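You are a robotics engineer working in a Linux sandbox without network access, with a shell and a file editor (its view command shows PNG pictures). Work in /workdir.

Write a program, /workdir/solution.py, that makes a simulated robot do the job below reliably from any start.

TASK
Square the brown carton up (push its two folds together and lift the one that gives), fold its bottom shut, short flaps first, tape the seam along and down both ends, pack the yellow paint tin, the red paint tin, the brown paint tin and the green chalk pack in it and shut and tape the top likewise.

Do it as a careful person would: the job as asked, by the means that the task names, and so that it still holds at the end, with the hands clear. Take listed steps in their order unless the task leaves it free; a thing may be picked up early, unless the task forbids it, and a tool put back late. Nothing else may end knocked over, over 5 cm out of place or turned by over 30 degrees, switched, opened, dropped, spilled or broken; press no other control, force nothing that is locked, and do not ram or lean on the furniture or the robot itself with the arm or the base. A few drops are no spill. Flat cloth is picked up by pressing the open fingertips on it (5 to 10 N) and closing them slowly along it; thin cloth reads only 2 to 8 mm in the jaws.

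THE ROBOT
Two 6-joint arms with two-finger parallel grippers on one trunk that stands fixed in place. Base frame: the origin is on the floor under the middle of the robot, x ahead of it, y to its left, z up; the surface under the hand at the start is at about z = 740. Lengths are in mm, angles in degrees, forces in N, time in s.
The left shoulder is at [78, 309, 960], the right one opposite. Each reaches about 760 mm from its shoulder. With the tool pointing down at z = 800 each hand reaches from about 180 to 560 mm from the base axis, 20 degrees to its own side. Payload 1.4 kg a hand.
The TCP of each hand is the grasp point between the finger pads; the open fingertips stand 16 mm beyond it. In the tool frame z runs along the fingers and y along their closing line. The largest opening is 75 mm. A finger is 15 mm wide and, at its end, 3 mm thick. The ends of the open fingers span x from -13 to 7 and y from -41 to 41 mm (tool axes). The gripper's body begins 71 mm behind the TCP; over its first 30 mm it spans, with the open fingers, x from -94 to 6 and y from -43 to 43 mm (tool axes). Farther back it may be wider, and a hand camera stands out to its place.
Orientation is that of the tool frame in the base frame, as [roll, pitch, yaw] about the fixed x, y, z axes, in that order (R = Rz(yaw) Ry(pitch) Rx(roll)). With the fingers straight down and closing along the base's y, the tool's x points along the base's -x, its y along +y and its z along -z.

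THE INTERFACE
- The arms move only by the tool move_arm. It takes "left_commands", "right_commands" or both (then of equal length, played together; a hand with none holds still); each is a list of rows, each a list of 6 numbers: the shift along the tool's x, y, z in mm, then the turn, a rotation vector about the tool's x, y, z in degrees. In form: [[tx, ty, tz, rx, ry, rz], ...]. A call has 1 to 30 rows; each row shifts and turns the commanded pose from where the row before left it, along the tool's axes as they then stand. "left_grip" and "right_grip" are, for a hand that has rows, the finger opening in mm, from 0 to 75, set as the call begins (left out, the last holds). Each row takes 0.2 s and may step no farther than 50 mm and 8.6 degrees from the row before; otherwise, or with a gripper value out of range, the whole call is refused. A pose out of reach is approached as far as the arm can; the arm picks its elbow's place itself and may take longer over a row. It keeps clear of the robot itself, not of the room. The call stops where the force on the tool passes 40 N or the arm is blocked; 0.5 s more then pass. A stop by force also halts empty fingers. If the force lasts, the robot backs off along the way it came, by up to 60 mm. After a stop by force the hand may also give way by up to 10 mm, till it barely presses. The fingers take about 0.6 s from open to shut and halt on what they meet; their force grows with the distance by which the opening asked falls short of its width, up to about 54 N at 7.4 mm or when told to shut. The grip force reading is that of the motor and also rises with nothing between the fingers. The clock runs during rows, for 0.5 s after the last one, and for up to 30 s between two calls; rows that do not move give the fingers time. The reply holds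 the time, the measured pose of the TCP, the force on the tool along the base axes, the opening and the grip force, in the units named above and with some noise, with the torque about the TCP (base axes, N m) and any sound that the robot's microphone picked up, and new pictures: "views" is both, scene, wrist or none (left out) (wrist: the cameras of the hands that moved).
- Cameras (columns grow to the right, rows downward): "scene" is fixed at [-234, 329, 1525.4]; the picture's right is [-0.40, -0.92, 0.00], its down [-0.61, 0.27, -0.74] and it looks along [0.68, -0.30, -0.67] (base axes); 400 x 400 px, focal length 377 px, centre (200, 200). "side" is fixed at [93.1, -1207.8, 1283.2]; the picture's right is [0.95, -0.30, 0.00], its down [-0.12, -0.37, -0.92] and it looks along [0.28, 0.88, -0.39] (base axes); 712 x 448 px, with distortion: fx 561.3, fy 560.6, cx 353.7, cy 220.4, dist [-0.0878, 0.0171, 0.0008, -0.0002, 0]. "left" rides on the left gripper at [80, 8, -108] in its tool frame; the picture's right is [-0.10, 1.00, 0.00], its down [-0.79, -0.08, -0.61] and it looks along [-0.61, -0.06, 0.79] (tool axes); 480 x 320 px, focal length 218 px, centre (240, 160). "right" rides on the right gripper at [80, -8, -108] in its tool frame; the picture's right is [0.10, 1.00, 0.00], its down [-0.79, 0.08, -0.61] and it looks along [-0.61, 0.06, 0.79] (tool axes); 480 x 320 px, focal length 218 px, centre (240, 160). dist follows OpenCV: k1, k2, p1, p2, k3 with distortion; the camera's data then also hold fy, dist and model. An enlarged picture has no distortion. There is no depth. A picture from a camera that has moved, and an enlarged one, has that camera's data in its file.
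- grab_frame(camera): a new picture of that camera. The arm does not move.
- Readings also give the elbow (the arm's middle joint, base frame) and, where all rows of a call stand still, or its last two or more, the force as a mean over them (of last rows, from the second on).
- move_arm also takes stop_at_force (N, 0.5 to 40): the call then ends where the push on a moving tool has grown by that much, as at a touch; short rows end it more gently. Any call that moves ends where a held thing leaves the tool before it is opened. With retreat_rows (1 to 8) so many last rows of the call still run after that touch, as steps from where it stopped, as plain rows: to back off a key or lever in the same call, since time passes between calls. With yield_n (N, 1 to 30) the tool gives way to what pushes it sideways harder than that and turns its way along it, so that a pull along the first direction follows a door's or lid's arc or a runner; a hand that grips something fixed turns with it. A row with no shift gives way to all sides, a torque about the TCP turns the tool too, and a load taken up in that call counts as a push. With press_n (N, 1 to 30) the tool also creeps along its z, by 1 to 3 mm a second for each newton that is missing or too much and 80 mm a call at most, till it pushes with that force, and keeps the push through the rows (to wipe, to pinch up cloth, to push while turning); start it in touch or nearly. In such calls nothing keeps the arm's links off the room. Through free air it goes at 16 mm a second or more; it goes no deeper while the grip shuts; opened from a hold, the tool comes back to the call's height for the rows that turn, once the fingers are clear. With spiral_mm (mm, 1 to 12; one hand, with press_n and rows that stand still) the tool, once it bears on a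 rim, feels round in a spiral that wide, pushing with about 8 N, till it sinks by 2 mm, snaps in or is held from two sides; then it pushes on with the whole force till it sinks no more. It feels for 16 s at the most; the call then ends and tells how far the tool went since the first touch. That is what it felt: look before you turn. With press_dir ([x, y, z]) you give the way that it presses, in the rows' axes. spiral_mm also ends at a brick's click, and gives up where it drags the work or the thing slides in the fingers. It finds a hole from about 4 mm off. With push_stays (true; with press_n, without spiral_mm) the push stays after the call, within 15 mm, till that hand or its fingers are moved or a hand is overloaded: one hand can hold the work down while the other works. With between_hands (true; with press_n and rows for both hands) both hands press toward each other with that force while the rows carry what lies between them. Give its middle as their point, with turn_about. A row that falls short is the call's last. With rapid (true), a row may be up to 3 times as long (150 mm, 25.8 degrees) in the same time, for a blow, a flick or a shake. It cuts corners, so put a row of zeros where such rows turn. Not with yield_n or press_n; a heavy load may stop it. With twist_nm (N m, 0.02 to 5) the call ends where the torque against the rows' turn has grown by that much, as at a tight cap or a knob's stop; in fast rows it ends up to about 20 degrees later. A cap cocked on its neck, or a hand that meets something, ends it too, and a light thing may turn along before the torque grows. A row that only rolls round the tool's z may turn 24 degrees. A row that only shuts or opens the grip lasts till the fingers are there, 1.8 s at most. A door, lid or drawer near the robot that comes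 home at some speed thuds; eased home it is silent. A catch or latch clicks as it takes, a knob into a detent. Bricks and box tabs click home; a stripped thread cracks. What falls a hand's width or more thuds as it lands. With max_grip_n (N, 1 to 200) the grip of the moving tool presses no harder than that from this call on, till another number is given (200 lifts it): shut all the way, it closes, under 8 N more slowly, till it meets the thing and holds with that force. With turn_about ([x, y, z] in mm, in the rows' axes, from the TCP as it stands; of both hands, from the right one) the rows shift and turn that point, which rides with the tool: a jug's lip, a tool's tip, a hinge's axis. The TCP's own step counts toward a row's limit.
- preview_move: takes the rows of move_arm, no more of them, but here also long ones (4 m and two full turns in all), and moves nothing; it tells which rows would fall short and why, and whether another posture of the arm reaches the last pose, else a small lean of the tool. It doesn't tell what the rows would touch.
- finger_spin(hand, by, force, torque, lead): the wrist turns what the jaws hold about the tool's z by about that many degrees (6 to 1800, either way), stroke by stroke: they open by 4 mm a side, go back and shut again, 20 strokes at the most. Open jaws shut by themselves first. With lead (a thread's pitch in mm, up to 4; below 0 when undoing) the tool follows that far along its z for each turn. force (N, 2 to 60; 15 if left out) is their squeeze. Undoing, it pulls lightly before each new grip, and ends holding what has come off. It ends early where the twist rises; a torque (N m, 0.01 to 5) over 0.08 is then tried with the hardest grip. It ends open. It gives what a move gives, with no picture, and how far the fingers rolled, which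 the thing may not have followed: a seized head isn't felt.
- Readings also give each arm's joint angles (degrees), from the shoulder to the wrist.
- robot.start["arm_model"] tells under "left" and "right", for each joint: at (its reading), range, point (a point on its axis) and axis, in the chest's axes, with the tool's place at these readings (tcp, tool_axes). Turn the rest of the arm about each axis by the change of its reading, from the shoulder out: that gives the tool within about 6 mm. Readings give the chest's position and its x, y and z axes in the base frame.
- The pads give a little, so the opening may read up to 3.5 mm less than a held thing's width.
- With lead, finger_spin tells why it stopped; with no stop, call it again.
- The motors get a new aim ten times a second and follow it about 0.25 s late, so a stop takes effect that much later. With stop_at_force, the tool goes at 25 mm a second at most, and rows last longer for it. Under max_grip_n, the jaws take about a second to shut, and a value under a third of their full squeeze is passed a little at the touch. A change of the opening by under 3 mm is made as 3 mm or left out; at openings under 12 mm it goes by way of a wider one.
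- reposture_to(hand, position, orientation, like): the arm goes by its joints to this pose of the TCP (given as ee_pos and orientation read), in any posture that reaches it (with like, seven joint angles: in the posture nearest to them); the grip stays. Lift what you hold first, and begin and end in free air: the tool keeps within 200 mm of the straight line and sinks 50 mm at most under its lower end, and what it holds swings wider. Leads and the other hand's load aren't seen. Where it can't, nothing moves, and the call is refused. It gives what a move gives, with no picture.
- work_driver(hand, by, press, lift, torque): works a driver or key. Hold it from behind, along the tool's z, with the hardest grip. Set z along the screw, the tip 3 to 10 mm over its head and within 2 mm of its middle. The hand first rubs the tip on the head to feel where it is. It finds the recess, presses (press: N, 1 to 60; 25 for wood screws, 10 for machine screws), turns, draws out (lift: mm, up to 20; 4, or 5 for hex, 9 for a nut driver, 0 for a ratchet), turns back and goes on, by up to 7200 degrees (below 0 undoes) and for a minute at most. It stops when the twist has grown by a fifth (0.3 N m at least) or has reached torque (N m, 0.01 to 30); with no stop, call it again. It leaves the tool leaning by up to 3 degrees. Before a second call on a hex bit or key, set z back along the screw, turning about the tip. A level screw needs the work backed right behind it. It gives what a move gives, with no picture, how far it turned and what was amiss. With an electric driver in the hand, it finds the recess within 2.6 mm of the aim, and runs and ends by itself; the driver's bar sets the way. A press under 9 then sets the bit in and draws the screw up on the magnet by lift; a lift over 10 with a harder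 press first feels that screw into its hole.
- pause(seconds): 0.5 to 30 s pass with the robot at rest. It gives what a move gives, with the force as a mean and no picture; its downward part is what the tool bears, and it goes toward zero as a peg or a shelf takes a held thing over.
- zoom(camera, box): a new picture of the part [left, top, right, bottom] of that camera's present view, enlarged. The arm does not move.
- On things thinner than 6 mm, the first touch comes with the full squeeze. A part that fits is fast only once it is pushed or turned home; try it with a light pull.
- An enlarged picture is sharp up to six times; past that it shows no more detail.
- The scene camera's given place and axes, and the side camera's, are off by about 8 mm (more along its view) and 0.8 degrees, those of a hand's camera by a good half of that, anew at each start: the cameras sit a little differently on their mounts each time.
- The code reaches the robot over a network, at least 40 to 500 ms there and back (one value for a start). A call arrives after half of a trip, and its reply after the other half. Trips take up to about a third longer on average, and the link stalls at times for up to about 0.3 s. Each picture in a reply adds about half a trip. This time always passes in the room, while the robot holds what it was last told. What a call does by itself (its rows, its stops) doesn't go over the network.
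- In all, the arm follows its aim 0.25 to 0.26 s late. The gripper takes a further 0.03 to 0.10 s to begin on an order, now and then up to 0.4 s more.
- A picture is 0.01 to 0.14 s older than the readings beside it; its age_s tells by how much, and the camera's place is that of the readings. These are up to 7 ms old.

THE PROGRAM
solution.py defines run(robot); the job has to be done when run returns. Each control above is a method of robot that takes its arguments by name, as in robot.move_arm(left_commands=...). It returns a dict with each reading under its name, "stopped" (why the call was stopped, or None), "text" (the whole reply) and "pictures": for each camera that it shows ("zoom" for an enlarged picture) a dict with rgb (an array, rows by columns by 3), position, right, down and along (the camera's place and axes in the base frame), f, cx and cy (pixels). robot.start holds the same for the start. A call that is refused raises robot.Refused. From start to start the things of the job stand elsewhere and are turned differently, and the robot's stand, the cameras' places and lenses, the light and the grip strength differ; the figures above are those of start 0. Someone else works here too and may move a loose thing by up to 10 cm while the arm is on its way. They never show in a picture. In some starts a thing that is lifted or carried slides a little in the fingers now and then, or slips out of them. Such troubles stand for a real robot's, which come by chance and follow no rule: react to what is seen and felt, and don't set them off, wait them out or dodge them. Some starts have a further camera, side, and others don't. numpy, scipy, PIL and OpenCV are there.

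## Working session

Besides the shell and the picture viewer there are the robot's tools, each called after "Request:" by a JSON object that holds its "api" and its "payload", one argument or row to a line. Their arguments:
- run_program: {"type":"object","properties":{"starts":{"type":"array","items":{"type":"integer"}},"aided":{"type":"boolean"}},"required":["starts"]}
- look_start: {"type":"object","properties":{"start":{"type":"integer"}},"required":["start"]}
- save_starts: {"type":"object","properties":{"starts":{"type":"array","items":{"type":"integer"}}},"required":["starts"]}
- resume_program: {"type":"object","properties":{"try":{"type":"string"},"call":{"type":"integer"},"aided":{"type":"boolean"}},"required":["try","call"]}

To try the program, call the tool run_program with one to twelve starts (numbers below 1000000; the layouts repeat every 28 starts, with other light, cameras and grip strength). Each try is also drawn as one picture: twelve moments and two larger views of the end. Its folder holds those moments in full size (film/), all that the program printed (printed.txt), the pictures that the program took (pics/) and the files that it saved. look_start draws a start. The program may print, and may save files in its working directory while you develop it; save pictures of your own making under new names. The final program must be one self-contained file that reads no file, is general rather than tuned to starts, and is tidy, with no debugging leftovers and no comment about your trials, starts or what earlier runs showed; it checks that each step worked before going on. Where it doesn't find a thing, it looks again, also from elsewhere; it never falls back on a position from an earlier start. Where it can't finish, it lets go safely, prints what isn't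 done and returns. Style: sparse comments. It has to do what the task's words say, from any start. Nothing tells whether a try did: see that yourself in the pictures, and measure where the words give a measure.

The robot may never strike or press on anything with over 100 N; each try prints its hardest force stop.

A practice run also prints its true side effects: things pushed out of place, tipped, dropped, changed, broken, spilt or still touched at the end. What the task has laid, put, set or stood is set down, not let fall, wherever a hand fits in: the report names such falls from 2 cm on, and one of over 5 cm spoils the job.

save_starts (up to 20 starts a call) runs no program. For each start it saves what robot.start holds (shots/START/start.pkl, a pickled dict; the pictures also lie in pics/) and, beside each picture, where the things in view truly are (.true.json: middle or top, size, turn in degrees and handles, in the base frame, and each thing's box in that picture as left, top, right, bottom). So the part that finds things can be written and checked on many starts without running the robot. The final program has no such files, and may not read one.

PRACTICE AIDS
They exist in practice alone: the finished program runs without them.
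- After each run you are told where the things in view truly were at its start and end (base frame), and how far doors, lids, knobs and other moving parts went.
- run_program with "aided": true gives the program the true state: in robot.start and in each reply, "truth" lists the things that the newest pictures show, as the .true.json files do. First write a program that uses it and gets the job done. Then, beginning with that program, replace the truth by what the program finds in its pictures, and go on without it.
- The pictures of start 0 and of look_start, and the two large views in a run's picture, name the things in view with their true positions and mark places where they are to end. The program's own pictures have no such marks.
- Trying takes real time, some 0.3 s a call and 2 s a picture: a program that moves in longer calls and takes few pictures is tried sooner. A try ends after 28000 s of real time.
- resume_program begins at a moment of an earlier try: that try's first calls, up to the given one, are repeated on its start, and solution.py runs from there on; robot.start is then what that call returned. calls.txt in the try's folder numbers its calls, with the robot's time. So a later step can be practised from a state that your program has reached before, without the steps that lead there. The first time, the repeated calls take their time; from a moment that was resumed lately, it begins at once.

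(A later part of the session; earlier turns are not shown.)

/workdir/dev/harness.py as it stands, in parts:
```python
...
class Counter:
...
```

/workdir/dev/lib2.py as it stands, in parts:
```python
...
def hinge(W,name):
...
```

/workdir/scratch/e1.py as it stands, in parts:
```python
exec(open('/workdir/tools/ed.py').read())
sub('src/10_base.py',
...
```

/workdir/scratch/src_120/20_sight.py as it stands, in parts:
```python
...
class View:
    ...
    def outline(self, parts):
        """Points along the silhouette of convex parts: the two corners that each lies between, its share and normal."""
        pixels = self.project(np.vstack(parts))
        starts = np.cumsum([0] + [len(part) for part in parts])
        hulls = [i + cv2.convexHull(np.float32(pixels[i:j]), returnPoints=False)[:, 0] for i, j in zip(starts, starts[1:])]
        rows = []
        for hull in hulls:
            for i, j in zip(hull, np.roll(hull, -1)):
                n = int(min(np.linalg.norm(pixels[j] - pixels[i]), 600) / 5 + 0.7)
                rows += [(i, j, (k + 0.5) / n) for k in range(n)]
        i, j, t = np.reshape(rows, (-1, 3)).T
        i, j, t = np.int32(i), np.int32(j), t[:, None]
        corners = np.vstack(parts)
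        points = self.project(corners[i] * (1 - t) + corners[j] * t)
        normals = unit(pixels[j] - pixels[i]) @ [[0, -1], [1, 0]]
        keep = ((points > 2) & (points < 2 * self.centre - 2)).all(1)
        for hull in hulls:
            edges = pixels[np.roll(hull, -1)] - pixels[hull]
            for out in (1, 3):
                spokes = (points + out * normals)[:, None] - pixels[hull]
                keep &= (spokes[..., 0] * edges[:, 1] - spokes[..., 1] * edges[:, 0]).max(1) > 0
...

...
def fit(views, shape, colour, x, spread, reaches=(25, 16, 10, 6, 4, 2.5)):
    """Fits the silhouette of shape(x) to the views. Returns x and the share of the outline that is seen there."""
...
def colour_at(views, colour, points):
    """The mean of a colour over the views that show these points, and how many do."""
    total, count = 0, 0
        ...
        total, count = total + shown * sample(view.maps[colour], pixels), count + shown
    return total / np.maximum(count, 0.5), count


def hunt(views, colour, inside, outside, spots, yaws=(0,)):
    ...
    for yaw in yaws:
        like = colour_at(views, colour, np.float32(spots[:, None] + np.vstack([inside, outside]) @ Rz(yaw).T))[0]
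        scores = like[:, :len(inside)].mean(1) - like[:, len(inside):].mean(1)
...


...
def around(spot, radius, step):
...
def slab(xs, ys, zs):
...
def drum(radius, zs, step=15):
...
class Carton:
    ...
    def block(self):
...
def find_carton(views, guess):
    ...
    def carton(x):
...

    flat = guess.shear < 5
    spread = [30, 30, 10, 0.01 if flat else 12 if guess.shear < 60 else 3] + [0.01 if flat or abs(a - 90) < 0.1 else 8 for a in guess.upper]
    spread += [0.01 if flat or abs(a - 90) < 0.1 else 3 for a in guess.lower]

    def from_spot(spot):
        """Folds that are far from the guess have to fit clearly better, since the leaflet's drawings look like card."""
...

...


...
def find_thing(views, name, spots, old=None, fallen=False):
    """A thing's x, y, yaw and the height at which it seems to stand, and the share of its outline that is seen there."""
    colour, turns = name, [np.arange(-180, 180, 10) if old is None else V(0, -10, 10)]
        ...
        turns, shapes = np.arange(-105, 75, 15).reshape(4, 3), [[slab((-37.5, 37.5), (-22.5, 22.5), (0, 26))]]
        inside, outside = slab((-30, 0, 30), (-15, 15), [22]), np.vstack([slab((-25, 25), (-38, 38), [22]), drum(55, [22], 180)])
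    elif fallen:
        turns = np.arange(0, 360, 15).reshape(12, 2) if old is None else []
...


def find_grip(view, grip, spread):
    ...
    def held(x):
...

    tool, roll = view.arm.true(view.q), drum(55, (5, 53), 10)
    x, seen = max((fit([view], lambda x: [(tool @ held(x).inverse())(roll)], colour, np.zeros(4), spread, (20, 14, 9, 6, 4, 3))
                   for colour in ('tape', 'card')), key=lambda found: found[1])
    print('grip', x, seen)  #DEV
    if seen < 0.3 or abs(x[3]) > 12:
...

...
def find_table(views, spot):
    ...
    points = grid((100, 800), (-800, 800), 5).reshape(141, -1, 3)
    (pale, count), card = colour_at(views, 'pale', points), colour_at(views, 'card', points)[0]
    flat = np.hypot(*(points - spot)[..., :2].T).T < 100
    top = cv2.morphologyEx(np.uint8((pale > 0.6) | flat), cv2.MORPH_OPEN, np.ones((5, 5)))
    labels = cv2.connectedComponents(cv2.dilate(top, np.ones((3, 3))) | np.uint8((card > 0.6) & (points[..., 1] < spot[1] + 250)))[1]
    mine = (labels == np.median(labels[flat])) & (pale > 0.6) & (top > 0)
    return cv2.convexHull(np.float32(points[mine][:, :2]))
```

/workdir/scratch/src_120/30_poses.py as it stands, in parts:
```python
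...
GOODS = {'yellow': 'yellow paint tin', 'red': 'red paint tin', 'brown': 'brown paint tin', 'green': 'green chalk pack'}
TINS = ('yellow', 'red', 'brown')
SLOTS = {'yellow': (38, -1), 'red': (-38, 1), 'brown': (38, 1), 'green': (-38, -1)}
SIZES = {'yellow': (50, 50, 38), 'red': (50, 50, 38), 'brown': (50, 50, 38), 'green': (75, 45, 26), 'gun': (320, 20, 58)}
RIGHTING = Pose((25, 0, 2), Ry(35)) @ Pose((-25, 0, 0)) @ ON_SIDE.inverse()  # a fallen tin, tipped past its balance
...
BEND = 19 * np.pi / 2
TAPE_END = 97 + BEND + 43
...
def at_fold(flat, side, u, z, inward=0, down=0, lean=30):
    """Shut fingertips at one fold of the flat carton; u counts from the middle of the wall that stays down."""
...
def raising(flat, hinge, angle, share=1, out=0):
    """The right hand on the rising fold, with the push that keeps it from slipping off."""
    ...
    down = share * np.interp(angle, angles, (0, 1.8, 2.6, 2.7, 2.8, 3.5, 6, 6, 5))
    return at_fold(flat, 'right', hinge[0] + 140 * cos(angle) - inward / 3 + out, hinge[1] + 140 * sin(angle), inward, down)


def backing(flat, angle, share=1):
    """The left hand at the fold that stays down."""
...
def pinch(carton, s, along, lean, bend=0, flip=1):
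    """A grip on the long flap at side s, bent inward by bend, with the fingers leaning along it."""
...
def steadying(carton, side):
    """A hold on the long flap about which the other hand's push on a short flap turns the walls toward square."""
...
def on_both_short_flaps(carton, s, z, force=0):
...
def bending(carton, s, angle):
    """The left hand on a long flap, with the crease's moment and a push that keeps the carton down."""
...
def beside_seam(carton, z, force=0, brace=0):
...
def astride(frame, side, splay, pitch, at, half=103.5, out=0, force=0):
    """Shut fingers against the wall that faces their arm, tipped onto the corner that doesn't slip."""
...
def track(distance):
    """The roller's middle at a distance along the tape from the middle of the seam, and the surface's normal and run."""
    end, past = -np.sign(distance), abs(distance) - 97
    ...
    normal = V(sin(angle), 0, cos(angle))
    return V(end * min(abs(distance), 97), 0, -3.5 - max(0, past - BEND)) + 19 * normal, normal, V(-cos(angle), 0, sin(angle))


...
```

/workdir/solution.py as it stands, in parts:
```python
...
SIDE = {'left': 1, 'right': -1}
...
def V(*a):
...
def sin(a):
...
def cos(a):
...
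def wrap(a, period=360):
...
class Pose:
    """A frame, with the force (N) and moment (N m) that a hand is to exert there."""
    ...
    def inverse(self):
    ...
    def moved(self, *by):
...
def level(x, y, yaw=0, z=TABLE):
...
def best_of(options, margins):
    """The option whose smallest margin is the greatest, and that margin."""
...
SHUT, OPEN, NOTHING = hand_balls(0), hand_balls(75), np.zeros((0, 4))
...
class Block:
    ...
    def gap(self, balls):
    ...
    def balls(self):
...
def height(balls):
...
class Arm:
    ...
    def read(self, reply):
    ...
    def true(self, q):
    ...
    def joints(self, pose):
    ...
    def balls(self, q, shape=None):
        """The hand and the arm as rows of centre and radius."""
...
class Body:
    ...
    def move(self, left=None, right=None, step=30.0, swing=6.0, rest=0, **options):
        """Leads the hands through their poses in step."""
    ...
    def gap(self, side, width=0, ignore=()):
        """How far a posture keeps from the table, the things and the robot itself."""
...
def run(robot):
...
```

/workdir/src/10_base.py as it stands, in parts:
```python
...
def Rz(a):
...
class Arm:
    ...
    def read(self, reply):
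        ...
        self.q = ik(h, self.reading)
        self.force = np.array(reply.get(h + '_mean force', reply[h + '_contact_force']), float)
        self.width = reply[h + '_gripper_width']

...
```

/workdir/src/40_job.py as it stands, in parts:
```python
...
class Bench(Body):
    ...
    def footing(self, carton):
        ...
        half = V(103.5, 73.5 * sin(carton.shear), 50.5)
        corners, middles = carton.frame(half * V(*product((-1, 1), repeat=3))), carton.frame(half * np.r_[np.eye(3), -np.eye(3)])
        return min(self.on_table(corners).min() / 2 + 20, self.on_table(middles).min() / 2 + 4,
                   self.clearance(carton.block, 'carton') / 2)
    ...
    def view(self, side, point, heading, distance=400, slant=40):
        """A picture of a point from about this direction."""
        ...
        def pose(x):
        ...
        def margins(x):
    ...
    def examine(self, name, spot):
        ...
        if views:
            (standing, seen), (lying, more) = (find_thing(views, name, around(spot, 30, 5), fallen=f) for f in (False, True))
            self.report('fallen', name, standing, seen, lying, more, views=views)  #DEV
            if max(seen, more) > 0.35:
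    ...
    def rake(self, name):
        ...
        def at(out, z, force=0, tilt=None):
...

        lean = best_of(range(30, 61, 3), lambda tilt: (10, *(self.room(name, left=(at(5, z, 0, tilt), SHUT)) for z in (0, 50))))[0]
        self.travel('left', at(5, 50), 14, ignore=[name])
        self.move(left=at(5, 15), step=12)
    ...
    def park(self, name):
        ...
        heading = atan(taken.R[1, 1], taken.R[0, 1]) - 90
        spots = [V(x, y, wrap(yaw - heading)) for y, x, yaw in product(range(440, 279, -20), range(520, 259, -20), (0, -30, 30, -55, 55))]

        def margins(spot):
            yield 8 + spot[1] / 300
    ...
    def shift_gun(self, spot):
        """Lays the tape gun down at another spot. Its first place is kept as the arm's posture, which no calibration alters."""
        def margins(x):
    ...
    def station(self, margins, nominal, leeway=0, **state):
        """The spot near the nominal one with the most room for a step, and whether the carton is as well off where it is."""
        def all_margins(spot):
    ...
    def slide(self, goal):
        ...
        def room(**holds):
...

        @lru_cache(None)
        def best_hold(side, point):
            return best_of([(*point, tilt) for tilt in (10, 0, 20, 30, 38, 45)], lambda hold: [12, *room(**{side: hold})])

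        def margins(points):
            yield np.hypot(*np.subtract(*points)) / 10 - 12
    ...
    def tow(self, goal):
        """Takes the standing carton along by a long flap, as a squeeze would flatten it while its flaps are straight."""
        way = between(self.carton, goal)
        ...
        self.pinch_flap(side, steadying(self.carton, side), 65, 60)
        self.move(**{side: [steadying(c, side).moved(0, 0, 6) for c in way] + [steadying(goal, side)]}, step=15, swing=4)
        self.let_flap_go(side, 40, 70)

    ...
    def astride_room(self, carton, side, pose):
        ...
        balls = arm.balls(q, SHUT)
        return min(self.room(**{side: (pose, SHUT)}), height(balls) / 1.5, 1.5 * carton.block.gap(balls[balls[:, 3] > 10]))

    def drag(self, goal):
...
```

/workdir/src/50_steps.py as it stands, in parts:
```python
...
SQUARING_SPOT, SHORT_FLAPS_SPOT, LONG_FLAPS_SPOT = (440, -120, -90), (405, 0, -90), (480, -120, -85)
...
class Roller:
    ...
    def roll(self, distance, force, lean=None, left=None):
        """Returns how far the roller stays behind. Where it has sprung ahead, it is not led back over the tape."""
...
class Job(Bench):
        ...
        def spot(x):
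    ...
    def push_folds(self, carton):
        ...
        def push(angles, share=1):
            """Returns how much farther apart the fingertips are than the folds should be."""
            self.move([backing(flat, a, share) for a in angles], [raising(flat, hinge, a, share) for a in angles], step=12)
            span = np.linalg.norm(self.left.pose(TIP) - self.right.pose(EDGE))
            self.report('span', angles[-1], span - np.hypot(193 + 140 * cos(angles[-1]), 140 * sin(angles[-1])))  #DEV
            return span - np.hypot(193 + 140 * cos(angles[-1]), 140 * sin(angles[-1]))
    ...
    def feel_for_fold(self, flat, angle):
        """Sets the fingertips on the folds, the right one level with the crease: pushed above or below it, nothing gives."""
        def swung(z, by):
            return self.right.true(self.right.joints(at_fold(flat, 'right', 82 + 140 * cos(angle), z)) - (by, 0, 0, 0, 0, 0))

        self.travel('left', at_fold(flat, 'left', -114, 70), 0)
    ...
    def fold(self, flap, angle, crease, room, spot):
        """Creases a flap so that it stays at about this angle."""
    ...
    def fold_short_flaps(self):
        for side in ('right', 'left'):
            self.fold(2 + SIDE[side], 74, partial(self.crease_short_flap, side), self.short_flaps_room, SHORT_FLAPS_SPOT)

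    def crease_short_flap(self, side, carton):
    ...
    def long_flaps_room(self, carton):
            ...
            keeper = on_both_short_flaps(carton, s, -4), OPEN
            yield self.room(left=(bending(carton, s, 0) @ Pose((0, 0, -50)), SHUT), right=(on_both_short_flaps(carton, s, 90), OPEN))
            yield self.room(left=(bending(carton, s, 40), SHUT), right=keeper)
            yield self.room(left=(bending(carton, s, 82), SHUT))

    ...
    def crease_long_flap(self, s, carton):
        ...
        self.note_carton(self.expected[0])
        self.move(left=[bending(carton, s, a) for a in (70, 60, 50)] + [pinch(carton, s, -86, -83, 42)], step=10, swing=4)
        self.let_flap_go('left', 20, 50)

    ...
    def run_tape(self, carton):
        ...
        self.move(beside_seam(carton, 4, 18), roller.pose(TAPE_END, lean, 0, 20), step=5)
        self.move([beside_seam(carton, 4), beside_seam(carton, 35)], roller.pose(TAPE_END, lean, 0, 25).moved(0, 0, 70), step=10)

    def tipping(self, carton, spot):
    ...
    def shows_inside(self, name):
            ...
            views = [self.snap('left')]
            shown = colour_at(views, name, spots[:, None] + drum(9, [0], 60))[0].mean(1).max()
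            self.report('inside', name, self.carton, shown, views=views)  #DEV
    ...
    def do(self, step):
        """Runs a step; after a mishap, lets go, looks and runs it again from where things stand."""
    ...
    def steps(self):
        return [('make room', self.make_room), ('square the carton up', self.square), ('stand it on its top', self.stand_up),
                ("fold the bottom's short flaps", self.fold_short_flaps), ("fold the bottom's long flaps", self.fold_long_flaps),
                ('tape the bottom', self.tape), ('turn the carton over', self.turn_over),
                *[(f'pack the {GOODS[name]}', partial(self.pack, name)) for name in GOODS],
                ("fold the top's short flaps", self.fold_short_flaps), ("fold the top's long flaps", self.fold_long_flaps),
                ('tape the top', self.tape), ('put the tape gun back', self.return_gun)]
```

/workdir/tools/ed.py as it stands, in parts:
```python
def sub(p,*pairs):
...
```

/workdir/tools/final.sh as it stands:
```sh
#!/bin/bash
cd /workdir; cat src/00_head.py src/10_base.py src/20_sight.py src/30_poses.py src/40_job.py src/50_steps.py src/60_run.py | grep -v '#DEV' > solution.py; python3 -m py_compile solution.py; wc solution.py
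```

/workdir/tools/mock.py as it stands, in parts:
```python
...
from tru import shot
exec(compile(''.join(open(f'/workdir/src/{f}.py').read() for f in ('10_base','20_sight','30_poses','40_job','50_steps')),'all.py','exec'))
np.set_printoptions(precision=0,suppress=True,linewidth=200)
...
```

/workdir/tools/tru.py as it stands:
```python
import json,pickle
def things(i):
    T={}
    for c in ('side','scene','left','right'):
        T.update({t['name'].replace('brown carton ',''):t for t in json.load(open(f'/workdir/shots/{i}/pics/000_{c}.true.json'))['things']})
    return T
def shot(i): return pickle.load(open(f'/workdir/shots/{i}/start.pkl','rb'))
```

```bash
cd /workdir; cat > scratch/e2.py <<'E'
exec(open('/workdir/tools/ed.py').read())
sub('src/20_sight.py',
("""        hulls = [i + cv2.convexHull(np.float32(pixels[i:j]), returnPoints=False)[:, 0] for i, j in zip(starts, starts[1:])]
""", """        hulls = [i + cv2.convexHull(np.float32(pixels[i:j]), returnPoints=False)[:, 0]
                 for i, j in zip(starts, starts[1:])]
"""),
("""    spread = [30, 30, 10, 0.01 if flat else 12 if guess.shear < 60 else 3] + [0.01 if flat or abs(a - 90) < 0.1 else 8 for a in guess.upper]
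    spread += [0.01 if flat or abs(a - 90) < 0.1 else 3 for a in guess.lower]
""", """    spread = [30, 30, 10, 0.01 if flat else 12 if guess.shear < 60 else 3]
    for flaps, play in ((guess.upper, 8), (guess.lower, 3)):
        spread += [0.01 if flat or abs(a - 90) < 0.1 else play for a in flaps]
"""),
('''"""A thing's x, y, yaw and the height at which it seems to stand, and the share of its outline that is seen there."""''',
 '''"""A thing's x, y, yaw and the height at which it seems to stand, and the share of its outline that is seen."""'''),
("""        inside, outside = slab((-30, 0, 30), (-15, 15), [22]), np.vstack([slab((-25, 25), (-38, 38), [22]), drum(55, [22], 180)])
""", """        inside = slab((-30, 0, 30), (-15, 15), [22])
        outside = np.vstack([slab((-25, 25), (-38, 38), [22]), drum(55, [22], 180)])
"""),
("""    tool, roll = view.arm.true(view.q), drum(55, (5, 53), 10)
    x, seen = max((fit([view], lambda x: [(tool @ held(x).inverse())(roll)], colour, np.zeros(4), spread, (20, 14, 9, 6, 4, 3))
                   for colour in ('tape', 'card')), key=lambda found: found[1])
""", """    def roll(x):
        return [(view.arm.true(view.q) @ held(x).inverse())(drum(55, (5, 53), 10))]

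    x, seen = max((fit([view], roll, colour, np.zeros(4), spread, (20, 14, 9, 6, 4, 3)) for colour in ('tape', 'card')),
                  key=lambda found: found[1])
"""),
("""    labels = cv2.connectedComponents(cv2.dilate(top, np.ones((3, 3))) | np.uint8((card > 0.6) & (points[..., 1] < spot[1] + 250)))[1]
""", """    covered = np.uint8((card > 0.6) & (points[..., 1] < spot[1] + 250))
    labels = cv2.connectedComponents(cv2.dilate(top, np.ones((3, 3))) | covered)[1]
"""))
sub('src/30_poses.py',
("""SIZES = {'yellow': (50, 50, 38), 'red': (50, 50, 38), 'brown': (50, 50, 38), 'green': (75, 45, 26), 'gun': (320, 20, 58)}""",
 """SIZES = {**dict.fromkeys(TINS, (50, 50, 38)), 'green': (75, 45, 26), 'gun': (320, 20, 58)}"""),
("""    return at_fold(flat, 'right', hinge[0] + 140 * cos(angle) - inward / 3 + out, hinge[1] + 140 * sin(angle), inward, down)
""", """    u, z = hinge[0] + 140 * cos(angle), hinge[1] + 140 * sin(angle)
    return at_fold(flat, 'right', u - inward / 3 + out, z, inward, down)
"""),
('''"""The roller's middle at a distance along the tape from the middle of the seam, and the surface's normal and run."""''',
 '''"""The roller's middle at a distance along the tape from the seam's middle, and the surface's normal and run."""'''),
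("""    return V(end * min(abs(distance), 97), 0, -3.5 - max(0, past - BEND)) + 19 * normal, normal, V(-cos(angle), 0, sin(angle))
""", """    point = V(end * min(abs(distance), 97), 0, -3.5 - max(0, past - BEND)) + 19 * normal
    return point, normal, V(-cos(angle), 0, sin(angle))
"""))
sub('src/40_job.py',
("""        corners, middles = carton.frame(half * V(*product((-1, 1), repeat=3))), carton.frame(half * np.r_[np.eye(3), -np.eye(3)])
""", """        corners = carton.frame(half * V(*product((-1, 1), repeat=3)))
        middles = carton.frame(half * np.r_[np.eye(3), -np.eye(3)])
"""),
("""            (standing, seen), (lying, more) = (find_thing(views, name, around(spot, 30, 5), fallen=f) for f in (False, True))
""", """            standing, seen = find_thing(views, name, around(spot, 30, 5))
            lying, more = find_thing(views, name, around(spot, 30, 5), fallen=True)
"""),
("""        lean = best_of(range(30, 61, 3), lambda tilt: (10, *(self.room(name, left=(at(5, z, 0, tilt), SHUT)) for z in (0, 50))))[0]
""", """        def margins(tilt):
            return 10, *(self.room(name, left=(at(5, z, 0, tilt), SHUT)) for z in (0, 50))

        lean, _ = best_of(range(30, 61, 3), margins)
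"""),
("""        spots = [V(x, y, wrap(yaw - heading)) for y, x, yaw in product(range(440, 279, -20), range(520, 259, -20), (0, -30, 30, -55, 55))]
""", """        spots = [V(x, y, wrap(yaw - heading))
                 for y, x, yaw in product(range(440, 279, -20), range(520, 259, -20), (0, -30, 30, -55, 55))]
"""),
('''"""Lays the tape gun down at another spot. Its first place is kept as the arm's posture, which no calibration alters."""''',
 '''"""Lays the tape gun down elsewhere. Its first place is kept as a posture, which no calibration alters."""'''),
('''"""The spot near the nominal one with the most room for a step, and whether the carton is as well off where it is."""''',
 '''"""The spot near the nominal one with the most room for a step, and whether the carton may stay where it is."""'''),
("""            return best_of([(*point, tilt) for tilt in (10, 0, 20, 30, 38, 45)], lambda hold: [12, *room(**{side: hold})])
""", """            return best_of([(*point, tilt) for tilt in (10, 0, 20, 30, 38, 45)],
                           lambda hold: [12, *room(**{side: hold})])
"""),
('''"""Takes the standing carton along by a long flap, as a squeeze would flatten it while its flaps are straight."""''',
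 '''"""Takes the standing carton along by a long flap; while its flaps are straight, a squeeze would flatten it."""'''),
("""        self.move(**{side: [steadying(c, side).moved(0, 0, 6) for c in way] + [steadying(goal, side)]}, step=15, swing=4)
""", """        lifted = [steadying(c, side).moved(0, 0, 6) for c in way]
        self.move(**{side: lifted + [steadying(goal, side)]}, step=15, swing=4)
"""),
("""        return min(self.room(**{side: (pose, SHUT)}), height(balls) / 1.5, 1.5 * carton.block.gap(balls[balls[:, 3] > 10]))
""", """        bulk = balls[balls[:, 3] > 10]
        return min(self.room(**{side: (pose, SHUT)}), height(balls) / 1.5, 1.5 * carton.block.gap(bulk))
"""),
("""        @lru_cache(None)
        def rooms(carton):
            return np.array([[[min(self.astride_room(carton, side, astride(level(*carton.spot + (0, 0, yaw)), side, *hold, at, half, out))
                                   for out in (0, 25)) for hold in holds] for side in SIDE] for yaw, half in walls])
""", """        def room(carton, yaw, half, side, hold):
            frame = level(*carton.spot + (0, 0, yaw))
            return min(self.astride_room(carton, side, astride(frame, side, *hold, at, half, out)) for out in (0, 25))

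        @lru_cache(None)
        def rooms(carton):
            return np.array([[[room(carton, *wall, side, hold) for hold in holds] for side in SIDE] for wall in walls])
"""))
sub('src/50_steps.py',
("""            self.move([backing(flat, a, share) for a in angles], [raising(flat, hinge, a, share) for a in angles], step=12)
""", """            self.move([backing(flat, a, share) for a in angles], [raising(flat, hinge, a, share) for a in angles],
                      step=12)
"""),
('''"""Sets the fingertips on the folds, the right one level with the crease: pushed above or below it, nothing gives."""''',
 '''"""Sets the fingertips on the folds, the right one level with the crease: pushed off it, nothing gives."""'''),
("""            return self.right.true(self.right.joints(at_fold(flat, 'right', 82 + 140 * cos(angle), z)) - (by, 0, 0, 0, 0, 0))
""", """            q = self.right.joints(at_fold(flat, 'right', 82 + 140 * cos(angle), z))
            return self.right.true(q - (by, 0, 0, 0, 0, 0))
"""),
("""            self.fold(2 + SIDE[side], 74, partial(self.crease_short_flap, side), self.short_flaps_room, SHORT_FLAPS_SPOT)
""", """            crease = partial(self.crease_short_flap, side)
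            self.fold(2 + SIDE[side], 74, crease, self.short_flaps_room, SHORT_FLAPS_SPOT)
"""),
("""            yield self.room(left=(bending(carton, s, 0) @ Pose((0, 0, -50)), SHUT), right=(on_both_short_flaps(carton, s, 90), OPEN))
""", """            yield self.room(left=(bending(carton, s, 0) @ Pose((0, 0, -50)), SHUT),
                            right=(on_both_short_flaps(carton, s, 90), OPEN))
"""),
("""        self.move(left=[bending(carton, s, a) for a in (70, 60, 50)] + [pinch(carton, s, -86, -83, 42)], step=10, swing=4)
""", """        back = [bending(carton, s, a) for a in (70, 60, 50)] + [pinch(carton, s, -86, -83, 42)]
        self.move(left=back, step=10, swing=4)
"""),
("""        self.move([beside_seam(carton, 4), beside_seam(carton, 35)], roller.pose(TAPE_END, lean, 0, 25).moved(0, 0, 70), step=10)
""", """        lifted = roller.pose(TAPE_END, lean, 0, 25).moved(0, 0, 70)
        self.move([beside_seam(carton, 4), beside_seam(carton, 35)], lifted, step=10)
"""),
("""        return [('make room', self.make_room), ('square the carton up', self.square), ('stand it on its top', self.stand_up),
                ("fold the bottom's short flaps", self.fold_short_flaps), ("fold the bottom's long flaps", self.fold_long_flaps),
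                ('tape the bottom', self.tape), ('turn the carton over', self.turn_over),
                *[(f'pack the {GOODS[name]}', partial(self.pack, name)) for name in GOODS],
                ("fold the top's short flaps", self.fold_short_flaps), ("fold the top's long flaps", self.fold_long_flaps),
                ('tape the top', self.tape), ('put the tape gun back', self.return_gun)]
""", """        return [('make room', self.make_room),
                ('square the carton up', self.square),
                ('stand it on its top', self.stand_up),
                ("fold the bottom's short flaps", self.fold_short_flaps),
                ("fold the bottom's long flaps", self.fold_long_flaps),
                ('tape the bottom', self.tape),
                ('turn the carton over', self.turn_over),
                *[(f'pack the {GOODS[name]}', partial(self.pack, name)) for name in GOODS],
                ("fold the top's short flaps", self.fold_short_flaps),
                ("fold the top's long flaps", self.fold_long_flaps),
                ('tape the top', self.tape),
                ('put the tape gun back', self.return_gun)]
"""))
E
python3 scratch/e2.py; tools/final.sh; awk 'length>120{print FNR": "length": "$0}' solution.py; grep -nE "print|report|probe|sys\.|DEV|start[0-9]|trial" solution.py
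cat > scratch/unused.py <<'E'
import ast,symtable,builtins,collections
src=open('/workdir/solution.py').read(); t=ast.parse(src)
loads=collections.Counter(n.id for n in ast.walk(t) if isinstance(n,ast.Name) and isinstance(n.ctx,ast.Load))
attrs=collections.Counter(n.attr for n in ast.walk(t) if isinstance(n,ast.Attribute) and isinstance(n.ctx,ast.Load))
top=symtable.symtable(src,'s','exec'); defined={s.get_name() for s in top.get_symbols() if s.is_assigned() or s.is_imported() or s.is_namespace()}
print('unused globals',[n for n in defined if not loads[n]])
print('unused methods',[f.name for c in t.body if isinstance(c,ast.ClassDef) for f in c.body if isinstance(f,ast.FunctionDef) and not attrs[f.name] and not f.name.startswith('__')])
print('unread attrs',{n.attr for n in ast.walk(t) if isinstance(n,ast.Attribute) and isinstance(n.ctx,ast.Store) and not attrs[n.attr]})
def walk(s):
    for y in s.get_symbols():
        if y.is_global() and y.get_name() not in defined and not hasattr(builtins,y.get_name()): print('undefined',s.get_name(),y.get_name())
    for c in s.get_children(): walk(c)
walk(top)
for f in ast.walk(t):
    if isinstance(f,ast.FunctionDef):
        l={n.id for n in ast.walk(f) if isinstance(n,ast.Name) and isinstance(n.ctx,ast.Load)}
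        st={n.id for n in ast.walk(f) if isinstance(n,ast.Name) and isinstance(n.ctx,ast.Store)}|{a.arg for a in f.args.args}
        u=st-l-{'_','self'}
        if u: print('unused local',f.name,u)
stored={n.attr for n in ast.walk(t) if isinstance(n,ast.Attribute) and isinstance(n.ctx,ast.Store)}|{f.name for f in ast.walk(t) if isinstance(f,ast.FunctionDef)}
print('self attrs never set',{n.attr for n in ast.walk(t) if isinstance(n,ast.Attribute) and isinstance(n.value,ast.Name) and n.value.id=='self' and n.attr not in stored})
E
python3 scratch/unused.py; cat scratch/m_a.txt scratch/m_b.txt
```

```text
 2010 11680 95050 solution.py
2008:            print(f'Stopped: {trouble}. Not done: {"; ".join(left)}.')
2010:    print('The carton is packed and taped shut.')
unused globals []
unused methods []
unread attrs {'force'}
unused local find_table {'count'}
self attrs never set {'shear', 'lower', 'yaw', 'y', 'upper', 'x'}
```

```bash
cd /workdir; cat > scratch/e3.py <<'E'
exec(open('/workdir/tools/ed.py').read())
sub('src/10_base.py',("reply[h + '_contact_force']), float)\n","reply[h + '_contact_force']), float)  #DEV\n"))
sub('src/20_sight.py',("(pale, count), card = colour_at(views, 'pale', points), colour_at(views, 'card', points)[0]","pale, card = colour_at(views, 'pale', points), colour_at(views, 'card', points)"),
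('''"""The mean of a colour over the views that show these points, and how many do."""''','''"""The mean of a colour over the views that show these points."""'''),
("    return total / np.maximum(count, 0.5), count\n","    return total / np.maximum(count, 0.5)\n"),
("np.vstack([inside, outside]) @ Rz(yaw).T))[0]","np.vstack([inside, outside]) @ Rz(yaw).T))"))
sub('src/50_steps.py',("drum(9, [0], 60))[0].mean(1).max()","drum(9, [0], 60)).mean(1).max()"))
E
python3 scratch/e3.py; grep -n "colour_at" src/*.py; tools/final.sh; python3 scratch/unused.py; while pgrep -f mock.py >/dev/null; do sleep 10; done; cat scratch/m_a.txt scratch/m_b.txt | grep -v "calls"
```

```text
src/20_sight.py:126:def colour_at(views, colour, points):
src/20_sight.py:140:        like = colour_at(views, colour, np.float32(spots[:, None] + np.vstack([inside, outside]) @ Rz(yaw).T))
src/20_sight.py:385:    pale, card = colour_at(views, 'pale', points), colour_at(views, 'card', points)
src/50_steps.py:395:            shown = colour_at(views, name, spots[:, None] + drum(9, [0], 60)).mean(1).max()
 2009 11664 94912 solution.py
unused globals []
unused methods []
unread attrs set()
self attrs never set {'upper', 'x', 'yaw', 'shear', 'lower', 'y'}
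start 0
   low 0
   low 25
   low 25
   low 0
   low 0
   low no
   low no
   low 0
start 1
   low 0
   low 0
   low 0
   low 25
   low 0
   low no
   low no
   low 0
start 2
   low 0
   low 25
   low 0
   low 0
   low 0
   low no
   low no
   low 0
start 3
   low 0
   low 25
   low 0
   low 25
   LIMIT 2 left [ -9.  20.  52.  28.  82.  47. -57.]
   LIMIT 2 left [ -3.  20.  51.  34.  79.  47. -57.]
   low no
   low 0
   low no
   low 0
start 4
   low 0
   low 25
   low 25
   low 0
   low 0
   low no
   low no
   low 0
start 5
   low 0
   low 25
   low 25
   low 0
   low no
   low no
   low 0
start 6
   low 0
   low 25
   low 25
   low no
   low no
   low 0
start 7
   low 0
   low 0
   low 0
   low 25
   low 0
   low no
   low no
   low 0
start 8
   low 0
   low 0
   low 0
   low 0
   low 0
   low no
   low no
   low 0
start 9
   low 0
   low 25
   low 25
   low 0
   low 0
   low no
   low no
   low 0
start 10
   low 0
   low 0
   low 0
   low 0
   low 25
   low no
   low no
   low 0
start 11
   low 0
   low 25
   low 0
   low 0
   low 0
   low no
   low no
   low 0
start 12
   low 0
   low 0
   low 0
   low 0
   low no
   low no
   low 0
start 13
   low 0
   low 0
   low no
   low 0
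   low 25
   low no
   low no
   low 0
start 14
   low 0
   low 0
   low 0
   0 rake green
   low 25
   low no
   low 0
   low no
   low 0
start 15
   low 0
   low 25
   low 0
   low 0
   low no
   low no
   low no
   low 0
start 16
   low 0
   low 0
   low 0
   low 0
   low 25
   low no
   low no
   low 0
start 17
   low 0
   low 0
   low 0
   low 0
   low no
   low no
start 18
   low 0
   low 25
   low 0
   low 0
   low 0
   low no
   low no
   low 0
start 19
   low 0
   low 0
   low 0
   low 0
   low 25
   low no
   low no
   low 0
start 20
   low 0
   low 25
   low 0
   low 25
   low 0
   low no
   low no
   low 0
start 21
   low 0
   low 0
   low 0
   low 0
   low no
   low no
   low no
   low 0
start 22
   low 0
   low 0
   low 0
   low 0
   0 rake green
   low 25
   low no
   low no
   low 0
start 23
   low 0
   low 25
   low 0
   low 0
   low 25
   low no
   low no
   low 0
start 24
   low 0
   low 0
   low 0
   low 0
   low 0
   low no
   low no
   low 0
start 25
   low 0
   low 0
   low no
   low 0
   low no
   low 0
start 26
   low 0
   low 0
   low 0
   low no
   low 25
   low no
   low 0
start 27
   low 0
   low 25
   low 0
   low no
   low no
   low no
   low 0
```

```bash
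cd /workdir; sed 's#/workdir/src/#/workdir/scratch/src_120/#' tools/mock.py > scratch/mock_old.py; (OMP_NUM_THREADS=1 python3 scratch/mock_old.py station 15 3 > scratch/m_a.txt 2>&1 &) ; OMP_NUM_THREADS=1 python3 tools/mock.py station 15 3 0; sleep 3; echo OLD; cat scratch/m_a.txt; for s in 3 31 59 87; do ls -d runs/*_start$s 2>/dev/null | tail -2; done
```

```text
start 3
   station squaring_room [ 455. -120.  -90.] 10.0 6.9
   station squaring_room [ 455. -120.  -90.] 10.0 6.9
   station standing_room [430.   0. -86.] -10.0 -191.2
   LIMIT 2 left [ -9.  20.  52.  28.  82.  47. -57.]
   LIMIT 2 left [ -3.  20.  51.  34.  79.  47. -57.]
   station short_flaps_room [460. -20. -94.] 4.6 -10.0
   station short_flaps_room [460. -20. -94.] 4.6 4.6
   station short_flaps_room [460. -20. -94.] 4.6 4.6
   station long_flaps_room [ 480. -120.  -85.] 10.0 -50.3
   station long_flaps_room [ 480. -120.  -85.] 10.0 10
   station long_flaps_room [ 480. -120.  -85.] 10.0 10
   station taping_room [490. -30. -28.] 9.6 -456.1
   station taping_room [490. -30. -28.] 9.6 -143.3
   station taping_room [490. -30. -28.] 9.6 9.6
   station turning_room [460.   0. -90.] 4.9 -586.7
   station turning_room [460.   0. -90.] 4.9 -343.6
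   station turning_room [460.   0. -90.] 4.9 4.9
   station turning_room [460.   0. -90.] 4.9 4.9
   station turning_room [460.   0. -90.] 7.5 7.5
   station turning_room [460.   0. -90.] 7.5 7.5
   station packing_room [485. 130. -24.] 6.0 -84.7
   station packing_room [485. 130. -24.] 6.0 -96.5
   station packing_room [485. 130. -24.] 6.0 6.0
   station packing_room [490. 190. -24.] 9.2 6.0
   station packing_room [490. 190. -24.] 9.2 6.0
   station packing_room [490. 190. -24.] 9.2 6.0
   station short_flaps_room [480.   0. -96.] 10.0 -590.0
   station short_flaps_room [480.   0. -96.] 10.0 -351.4
   station short_flaps_room [480.   0. -96.] 10.0 10
   station short_flaps_room [480.   0. -96.] 10.0 10
   station long_flaps_room [ 480. -120.  -91.] 6.2 -119.7
   station long_flaps_room [ 480. -120.  -91.] 6.2 6.2
   station long_flaps_room [ 480. -120.  -91.] 6.2 6.2
   station taping_room [490. -60. -28.] 9.6 -473.2
   station taping_room [490. -60. -28.] 9.6 -120.6
   station taping_room [490. -60. -28.] 9.6 9.6
  calls 622 cpu 53
start 0
   station squaring_room [ 395. -150.  -90.] 10.0 -40.0
   station squaring_room [ 395. -150.  -90.] 10.0 10
   station squaring_room [ 395. -150.  -90.] 10.0 10
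   station standing_room [390.   0. -90.] 10.0 -27.0
   station short_flaps_room [405.   0. -90.] 10.0 10
   station short_flaps_room [405.   0. -90.] 10.0 10
   station long_flaps_room [ 450. -150.  -79.] 10.0 -1.4
   station long_flaps_room [ 450. -150.  -79.] 10.0 10
   station long_flaps_room [ 450. -150.  -79.] 10.0 10
   station taping_room [400. -30. -28.] 10.0 -382.3
   station taping_room [400. -30. -28.] 10.0 -29.4
   station taping_room [400. -30. -28.] 10.0 10
   station turning_room [415. -90. -96.] 9.6 -391.9
   station turning_room [415. -90. -96.] 9.6 -151.6
   station turning_room [415. -90. -96.] 9.6 9.6
   station turning_room [415. -90. -96.] 9.6 9.6
   station turning_room [445.   0. -90.] 10.0 9.6
   station turning_room [445.   0. -90.] 10.0 10
   station turning_room [445.   0. -90.] 10.0 10
   station packing_room [400.  10. -42.] 10.0 -65.6
   station packing_room [400.  10. -42.] 10.0 -57.8
   station packing_room [400.  10. -42.] 10.0 10
   station packing_room [400.  10. -42.] 10.0 10
   station packing_room [400.  10. -42.] 10.0 10
   station packing_room [400.  10. -42.] 10.0 10
   station short_flaps_room [420.  30. -96.] 10.0 -214.7
   station short_flaps_room [420.  30. -96.] 10.0 10
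   station short_flaps_room [420.  30. -96.] 10.0 10
   station long_flaps_room [ 465. -210.  -79.] 6.3 -43.5
   station long_flaps_room [ 465. -210.  -79.] 6.3 6.3
   station long_flaps_room [ 465. -210.  -79.] 6.3 6.3
   station taping_room [445.  90. -16.] 5.7 -452.7
   station taping_room [445.  90. -16.] 5.7 -52.0
   station taping_room [445.  90. -16.] 5.7 5.7
  calls 637 cpu 33
OLD
start 3
   station squaring_room [ 455 -120  -90] 10.0 6.9
   station squaring_room [ 455 -120  -90] 10.0 6.9
   station standing_room [420   0 -84] -14.9 -191.2
   station short_flaps_room [450   0 -96] 0.1 -14.9
   station short_flaps_room [450   0 -96] 0.1 0.1
   station short_flaps_room [450   0 -96] 0.1 0.1
   station long_flaps_room [ 480 -120  -85] 10.0 -70.2
   station long_flaps_room [ 480 -120  -85] 10.0 10
   station long_flaps_room [ 480 -120  -85] 10.0 10
   station taping_room [490 -30 -28] 9.6 -456.1
   station taping_room [490 -30 -28] 9.6 -143.3
   station taping_room [490 -30 -28] 9.6 9.6
   station turning_room [460   0 -90] 4.9 -586.7
   station turning_room [460   0 -90] 4.9 -343.6
   station turning_room [460   0 -90] 4.9 4.9
   station turning_room [460   0 -90] 4.9 4.9
   station turning_room [460   0 -90] 7.5 7.5
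   station turning_room [460   0 -90] 7.5 7.5
   station packing_room [475 100 -30] 1.9 -84.7
   station packing_room [475 100 -30] 1.9 -126.6
   station packing_room [475 100 -30] 1.9 1.9
   LIMIT 7 left [-3. 23. 61. 34. 85. 82. 83.]
   station packing_room [490 190 -24] 9.2 1.9
   station packing_room [490 190 -24] 9.2 9.2
   station packing_room [490 190 -24] 9.2 9.2
   station packing_room [490 190 -24] 9.2 9.2
   station short_flaps_room [480   0 -96] 10.0 -673.2
   station short_flaps_room [480   0 -96] 10.0 -239.6
   station short_flaps_room [480   0 -96] 10.0 10
   station short_flaps_room [480   0 -96] 10.0 10
   station long_flaps_room [ 480 -120  -91] 6.2 -119.7
   station long_flaps_room [ 480 -120  -91] 6.2 6.2
   station long_flaps_room [ 480 -120  -91] 6.2 6.2
   station taping_room [490 -60 -28] 9.6 -473.2
   station taping_room [490 -60 -28] 9.6 -120.6
   station taping_room [490 -60 -28] 9.6 9.6
  calls 638 cpu 51
runs/086_start3
runs/087_start3
runs/111_start31
runs/112_start59
runs/113_start87
runs/115_start87
```

```bash
cd /workdir; for r in 111_start31 112_start59 113_start87 115_start87; do echo $r; grep -E "survey" runs/$r/log.txt | grep -o "table.*"; grep -A7 -E "station standing_room" runs/$r/log.txt | cut -c1-170; done
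```

```text
111_start31
table [ 375. -800.] [800. 505.]
234 station standing_room [420   0 -90] -10.90 -107.64
237 pinch left 2.40
238   LIMIT left [ -6.4  22.   51.   31.   84.   49.  -61. ]
239   LIMIT left [ -1.7  22.   50.   35.   80.   49.  -61. ]
248 look [422 8 -89.3 r0 s76 U-3,2,-1,1 L3,0,0,1] 0.82 | true [422.2   5.3 859. ] y-89.7 t88 s77 kb=-5
248 == 3 fold the bottom's short flaps t465 real 276 cpu 15
248 station short_flaps_room [450 -30 -96] 5.17 -8.74
251 pinch left 2.40
112_start59
table [ 380. -800.] [800. 505.]
238 station standing_room [420   0 -90] -12.62 -113.20
241 pinch left 2.50
242   LIMIT left [ -7.  22.  51.  30.  84.  49. -60.]
243   LIMIT left [ -2.3  22.   50.   35.   81.   49.  -60. ]
252 look [425 13 -89.2 r0 s77 U-3,2,-2,1 L3,-0,0,1] 0.85 | true [424.4  12.3 859. ] y-89.7 t88 s78 kb=-4
252 == 3 fold the bottom's short flaps t521 real 850 cpu 15
252 station short_flaps_room [450 -30 -96] 3.45 -9.44
255 pinch left 2.50
113_start87
table [ 375. -800.] [800. 505.]
231 station standing_room [420   0 -90] -11.83 -87.97
234 pinch left 2.60
235   LIMIT left [ -6.7  22.   51.   30.   84.   49.  -61. ]
236   LIMIT left [ -2.  22.  50.  35.  81.  49. -61.]
245 look [423 9 -89.4 r0 s77 U-3,2,-2,1 L4,-0,0,1] 0.87 | true [422.3   8.3 859. ] y-89.8 t88 s78 kb=-5
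245 == 3 fold the bottom's short flaps t509 real 737 cpu 13
245 station short_flaps_room [450 -30 -96] 4.08 -9.61
248 pinch left 2.60
115_start87
table [ 380. -800.] [800. 500.]
234 station standing_room [420   0 -90] -13.30 -104.45
237 pinch left 2.60
238   LIMIT left [ -6.8  22.   51.   30.   84.   49.  -61. ]
239   LIMIT left [ -2.1  22.   50.   35.   81.   49.  -61. ]
248 look [422 12 -89.3 r0 s76 U-4,2,-1,1 L3,-0,1,1] 0.88 | true [420.2  10.5 858.5] y-89.6 t88 s77 kb=-5
248 == 3 fold the bottom's short flaps t515 real 979 cpu 14
248 station short_flaps_room [450   0 -96] 2.84 -11.36
251 pinch left 2.60
```

```bash
cd /workdir; tools/final.sh; cp solution.py scratch/final_v1.py; cp -r src scratch/src_v1
```

```text
 2009 11664 94912 solution.py
```

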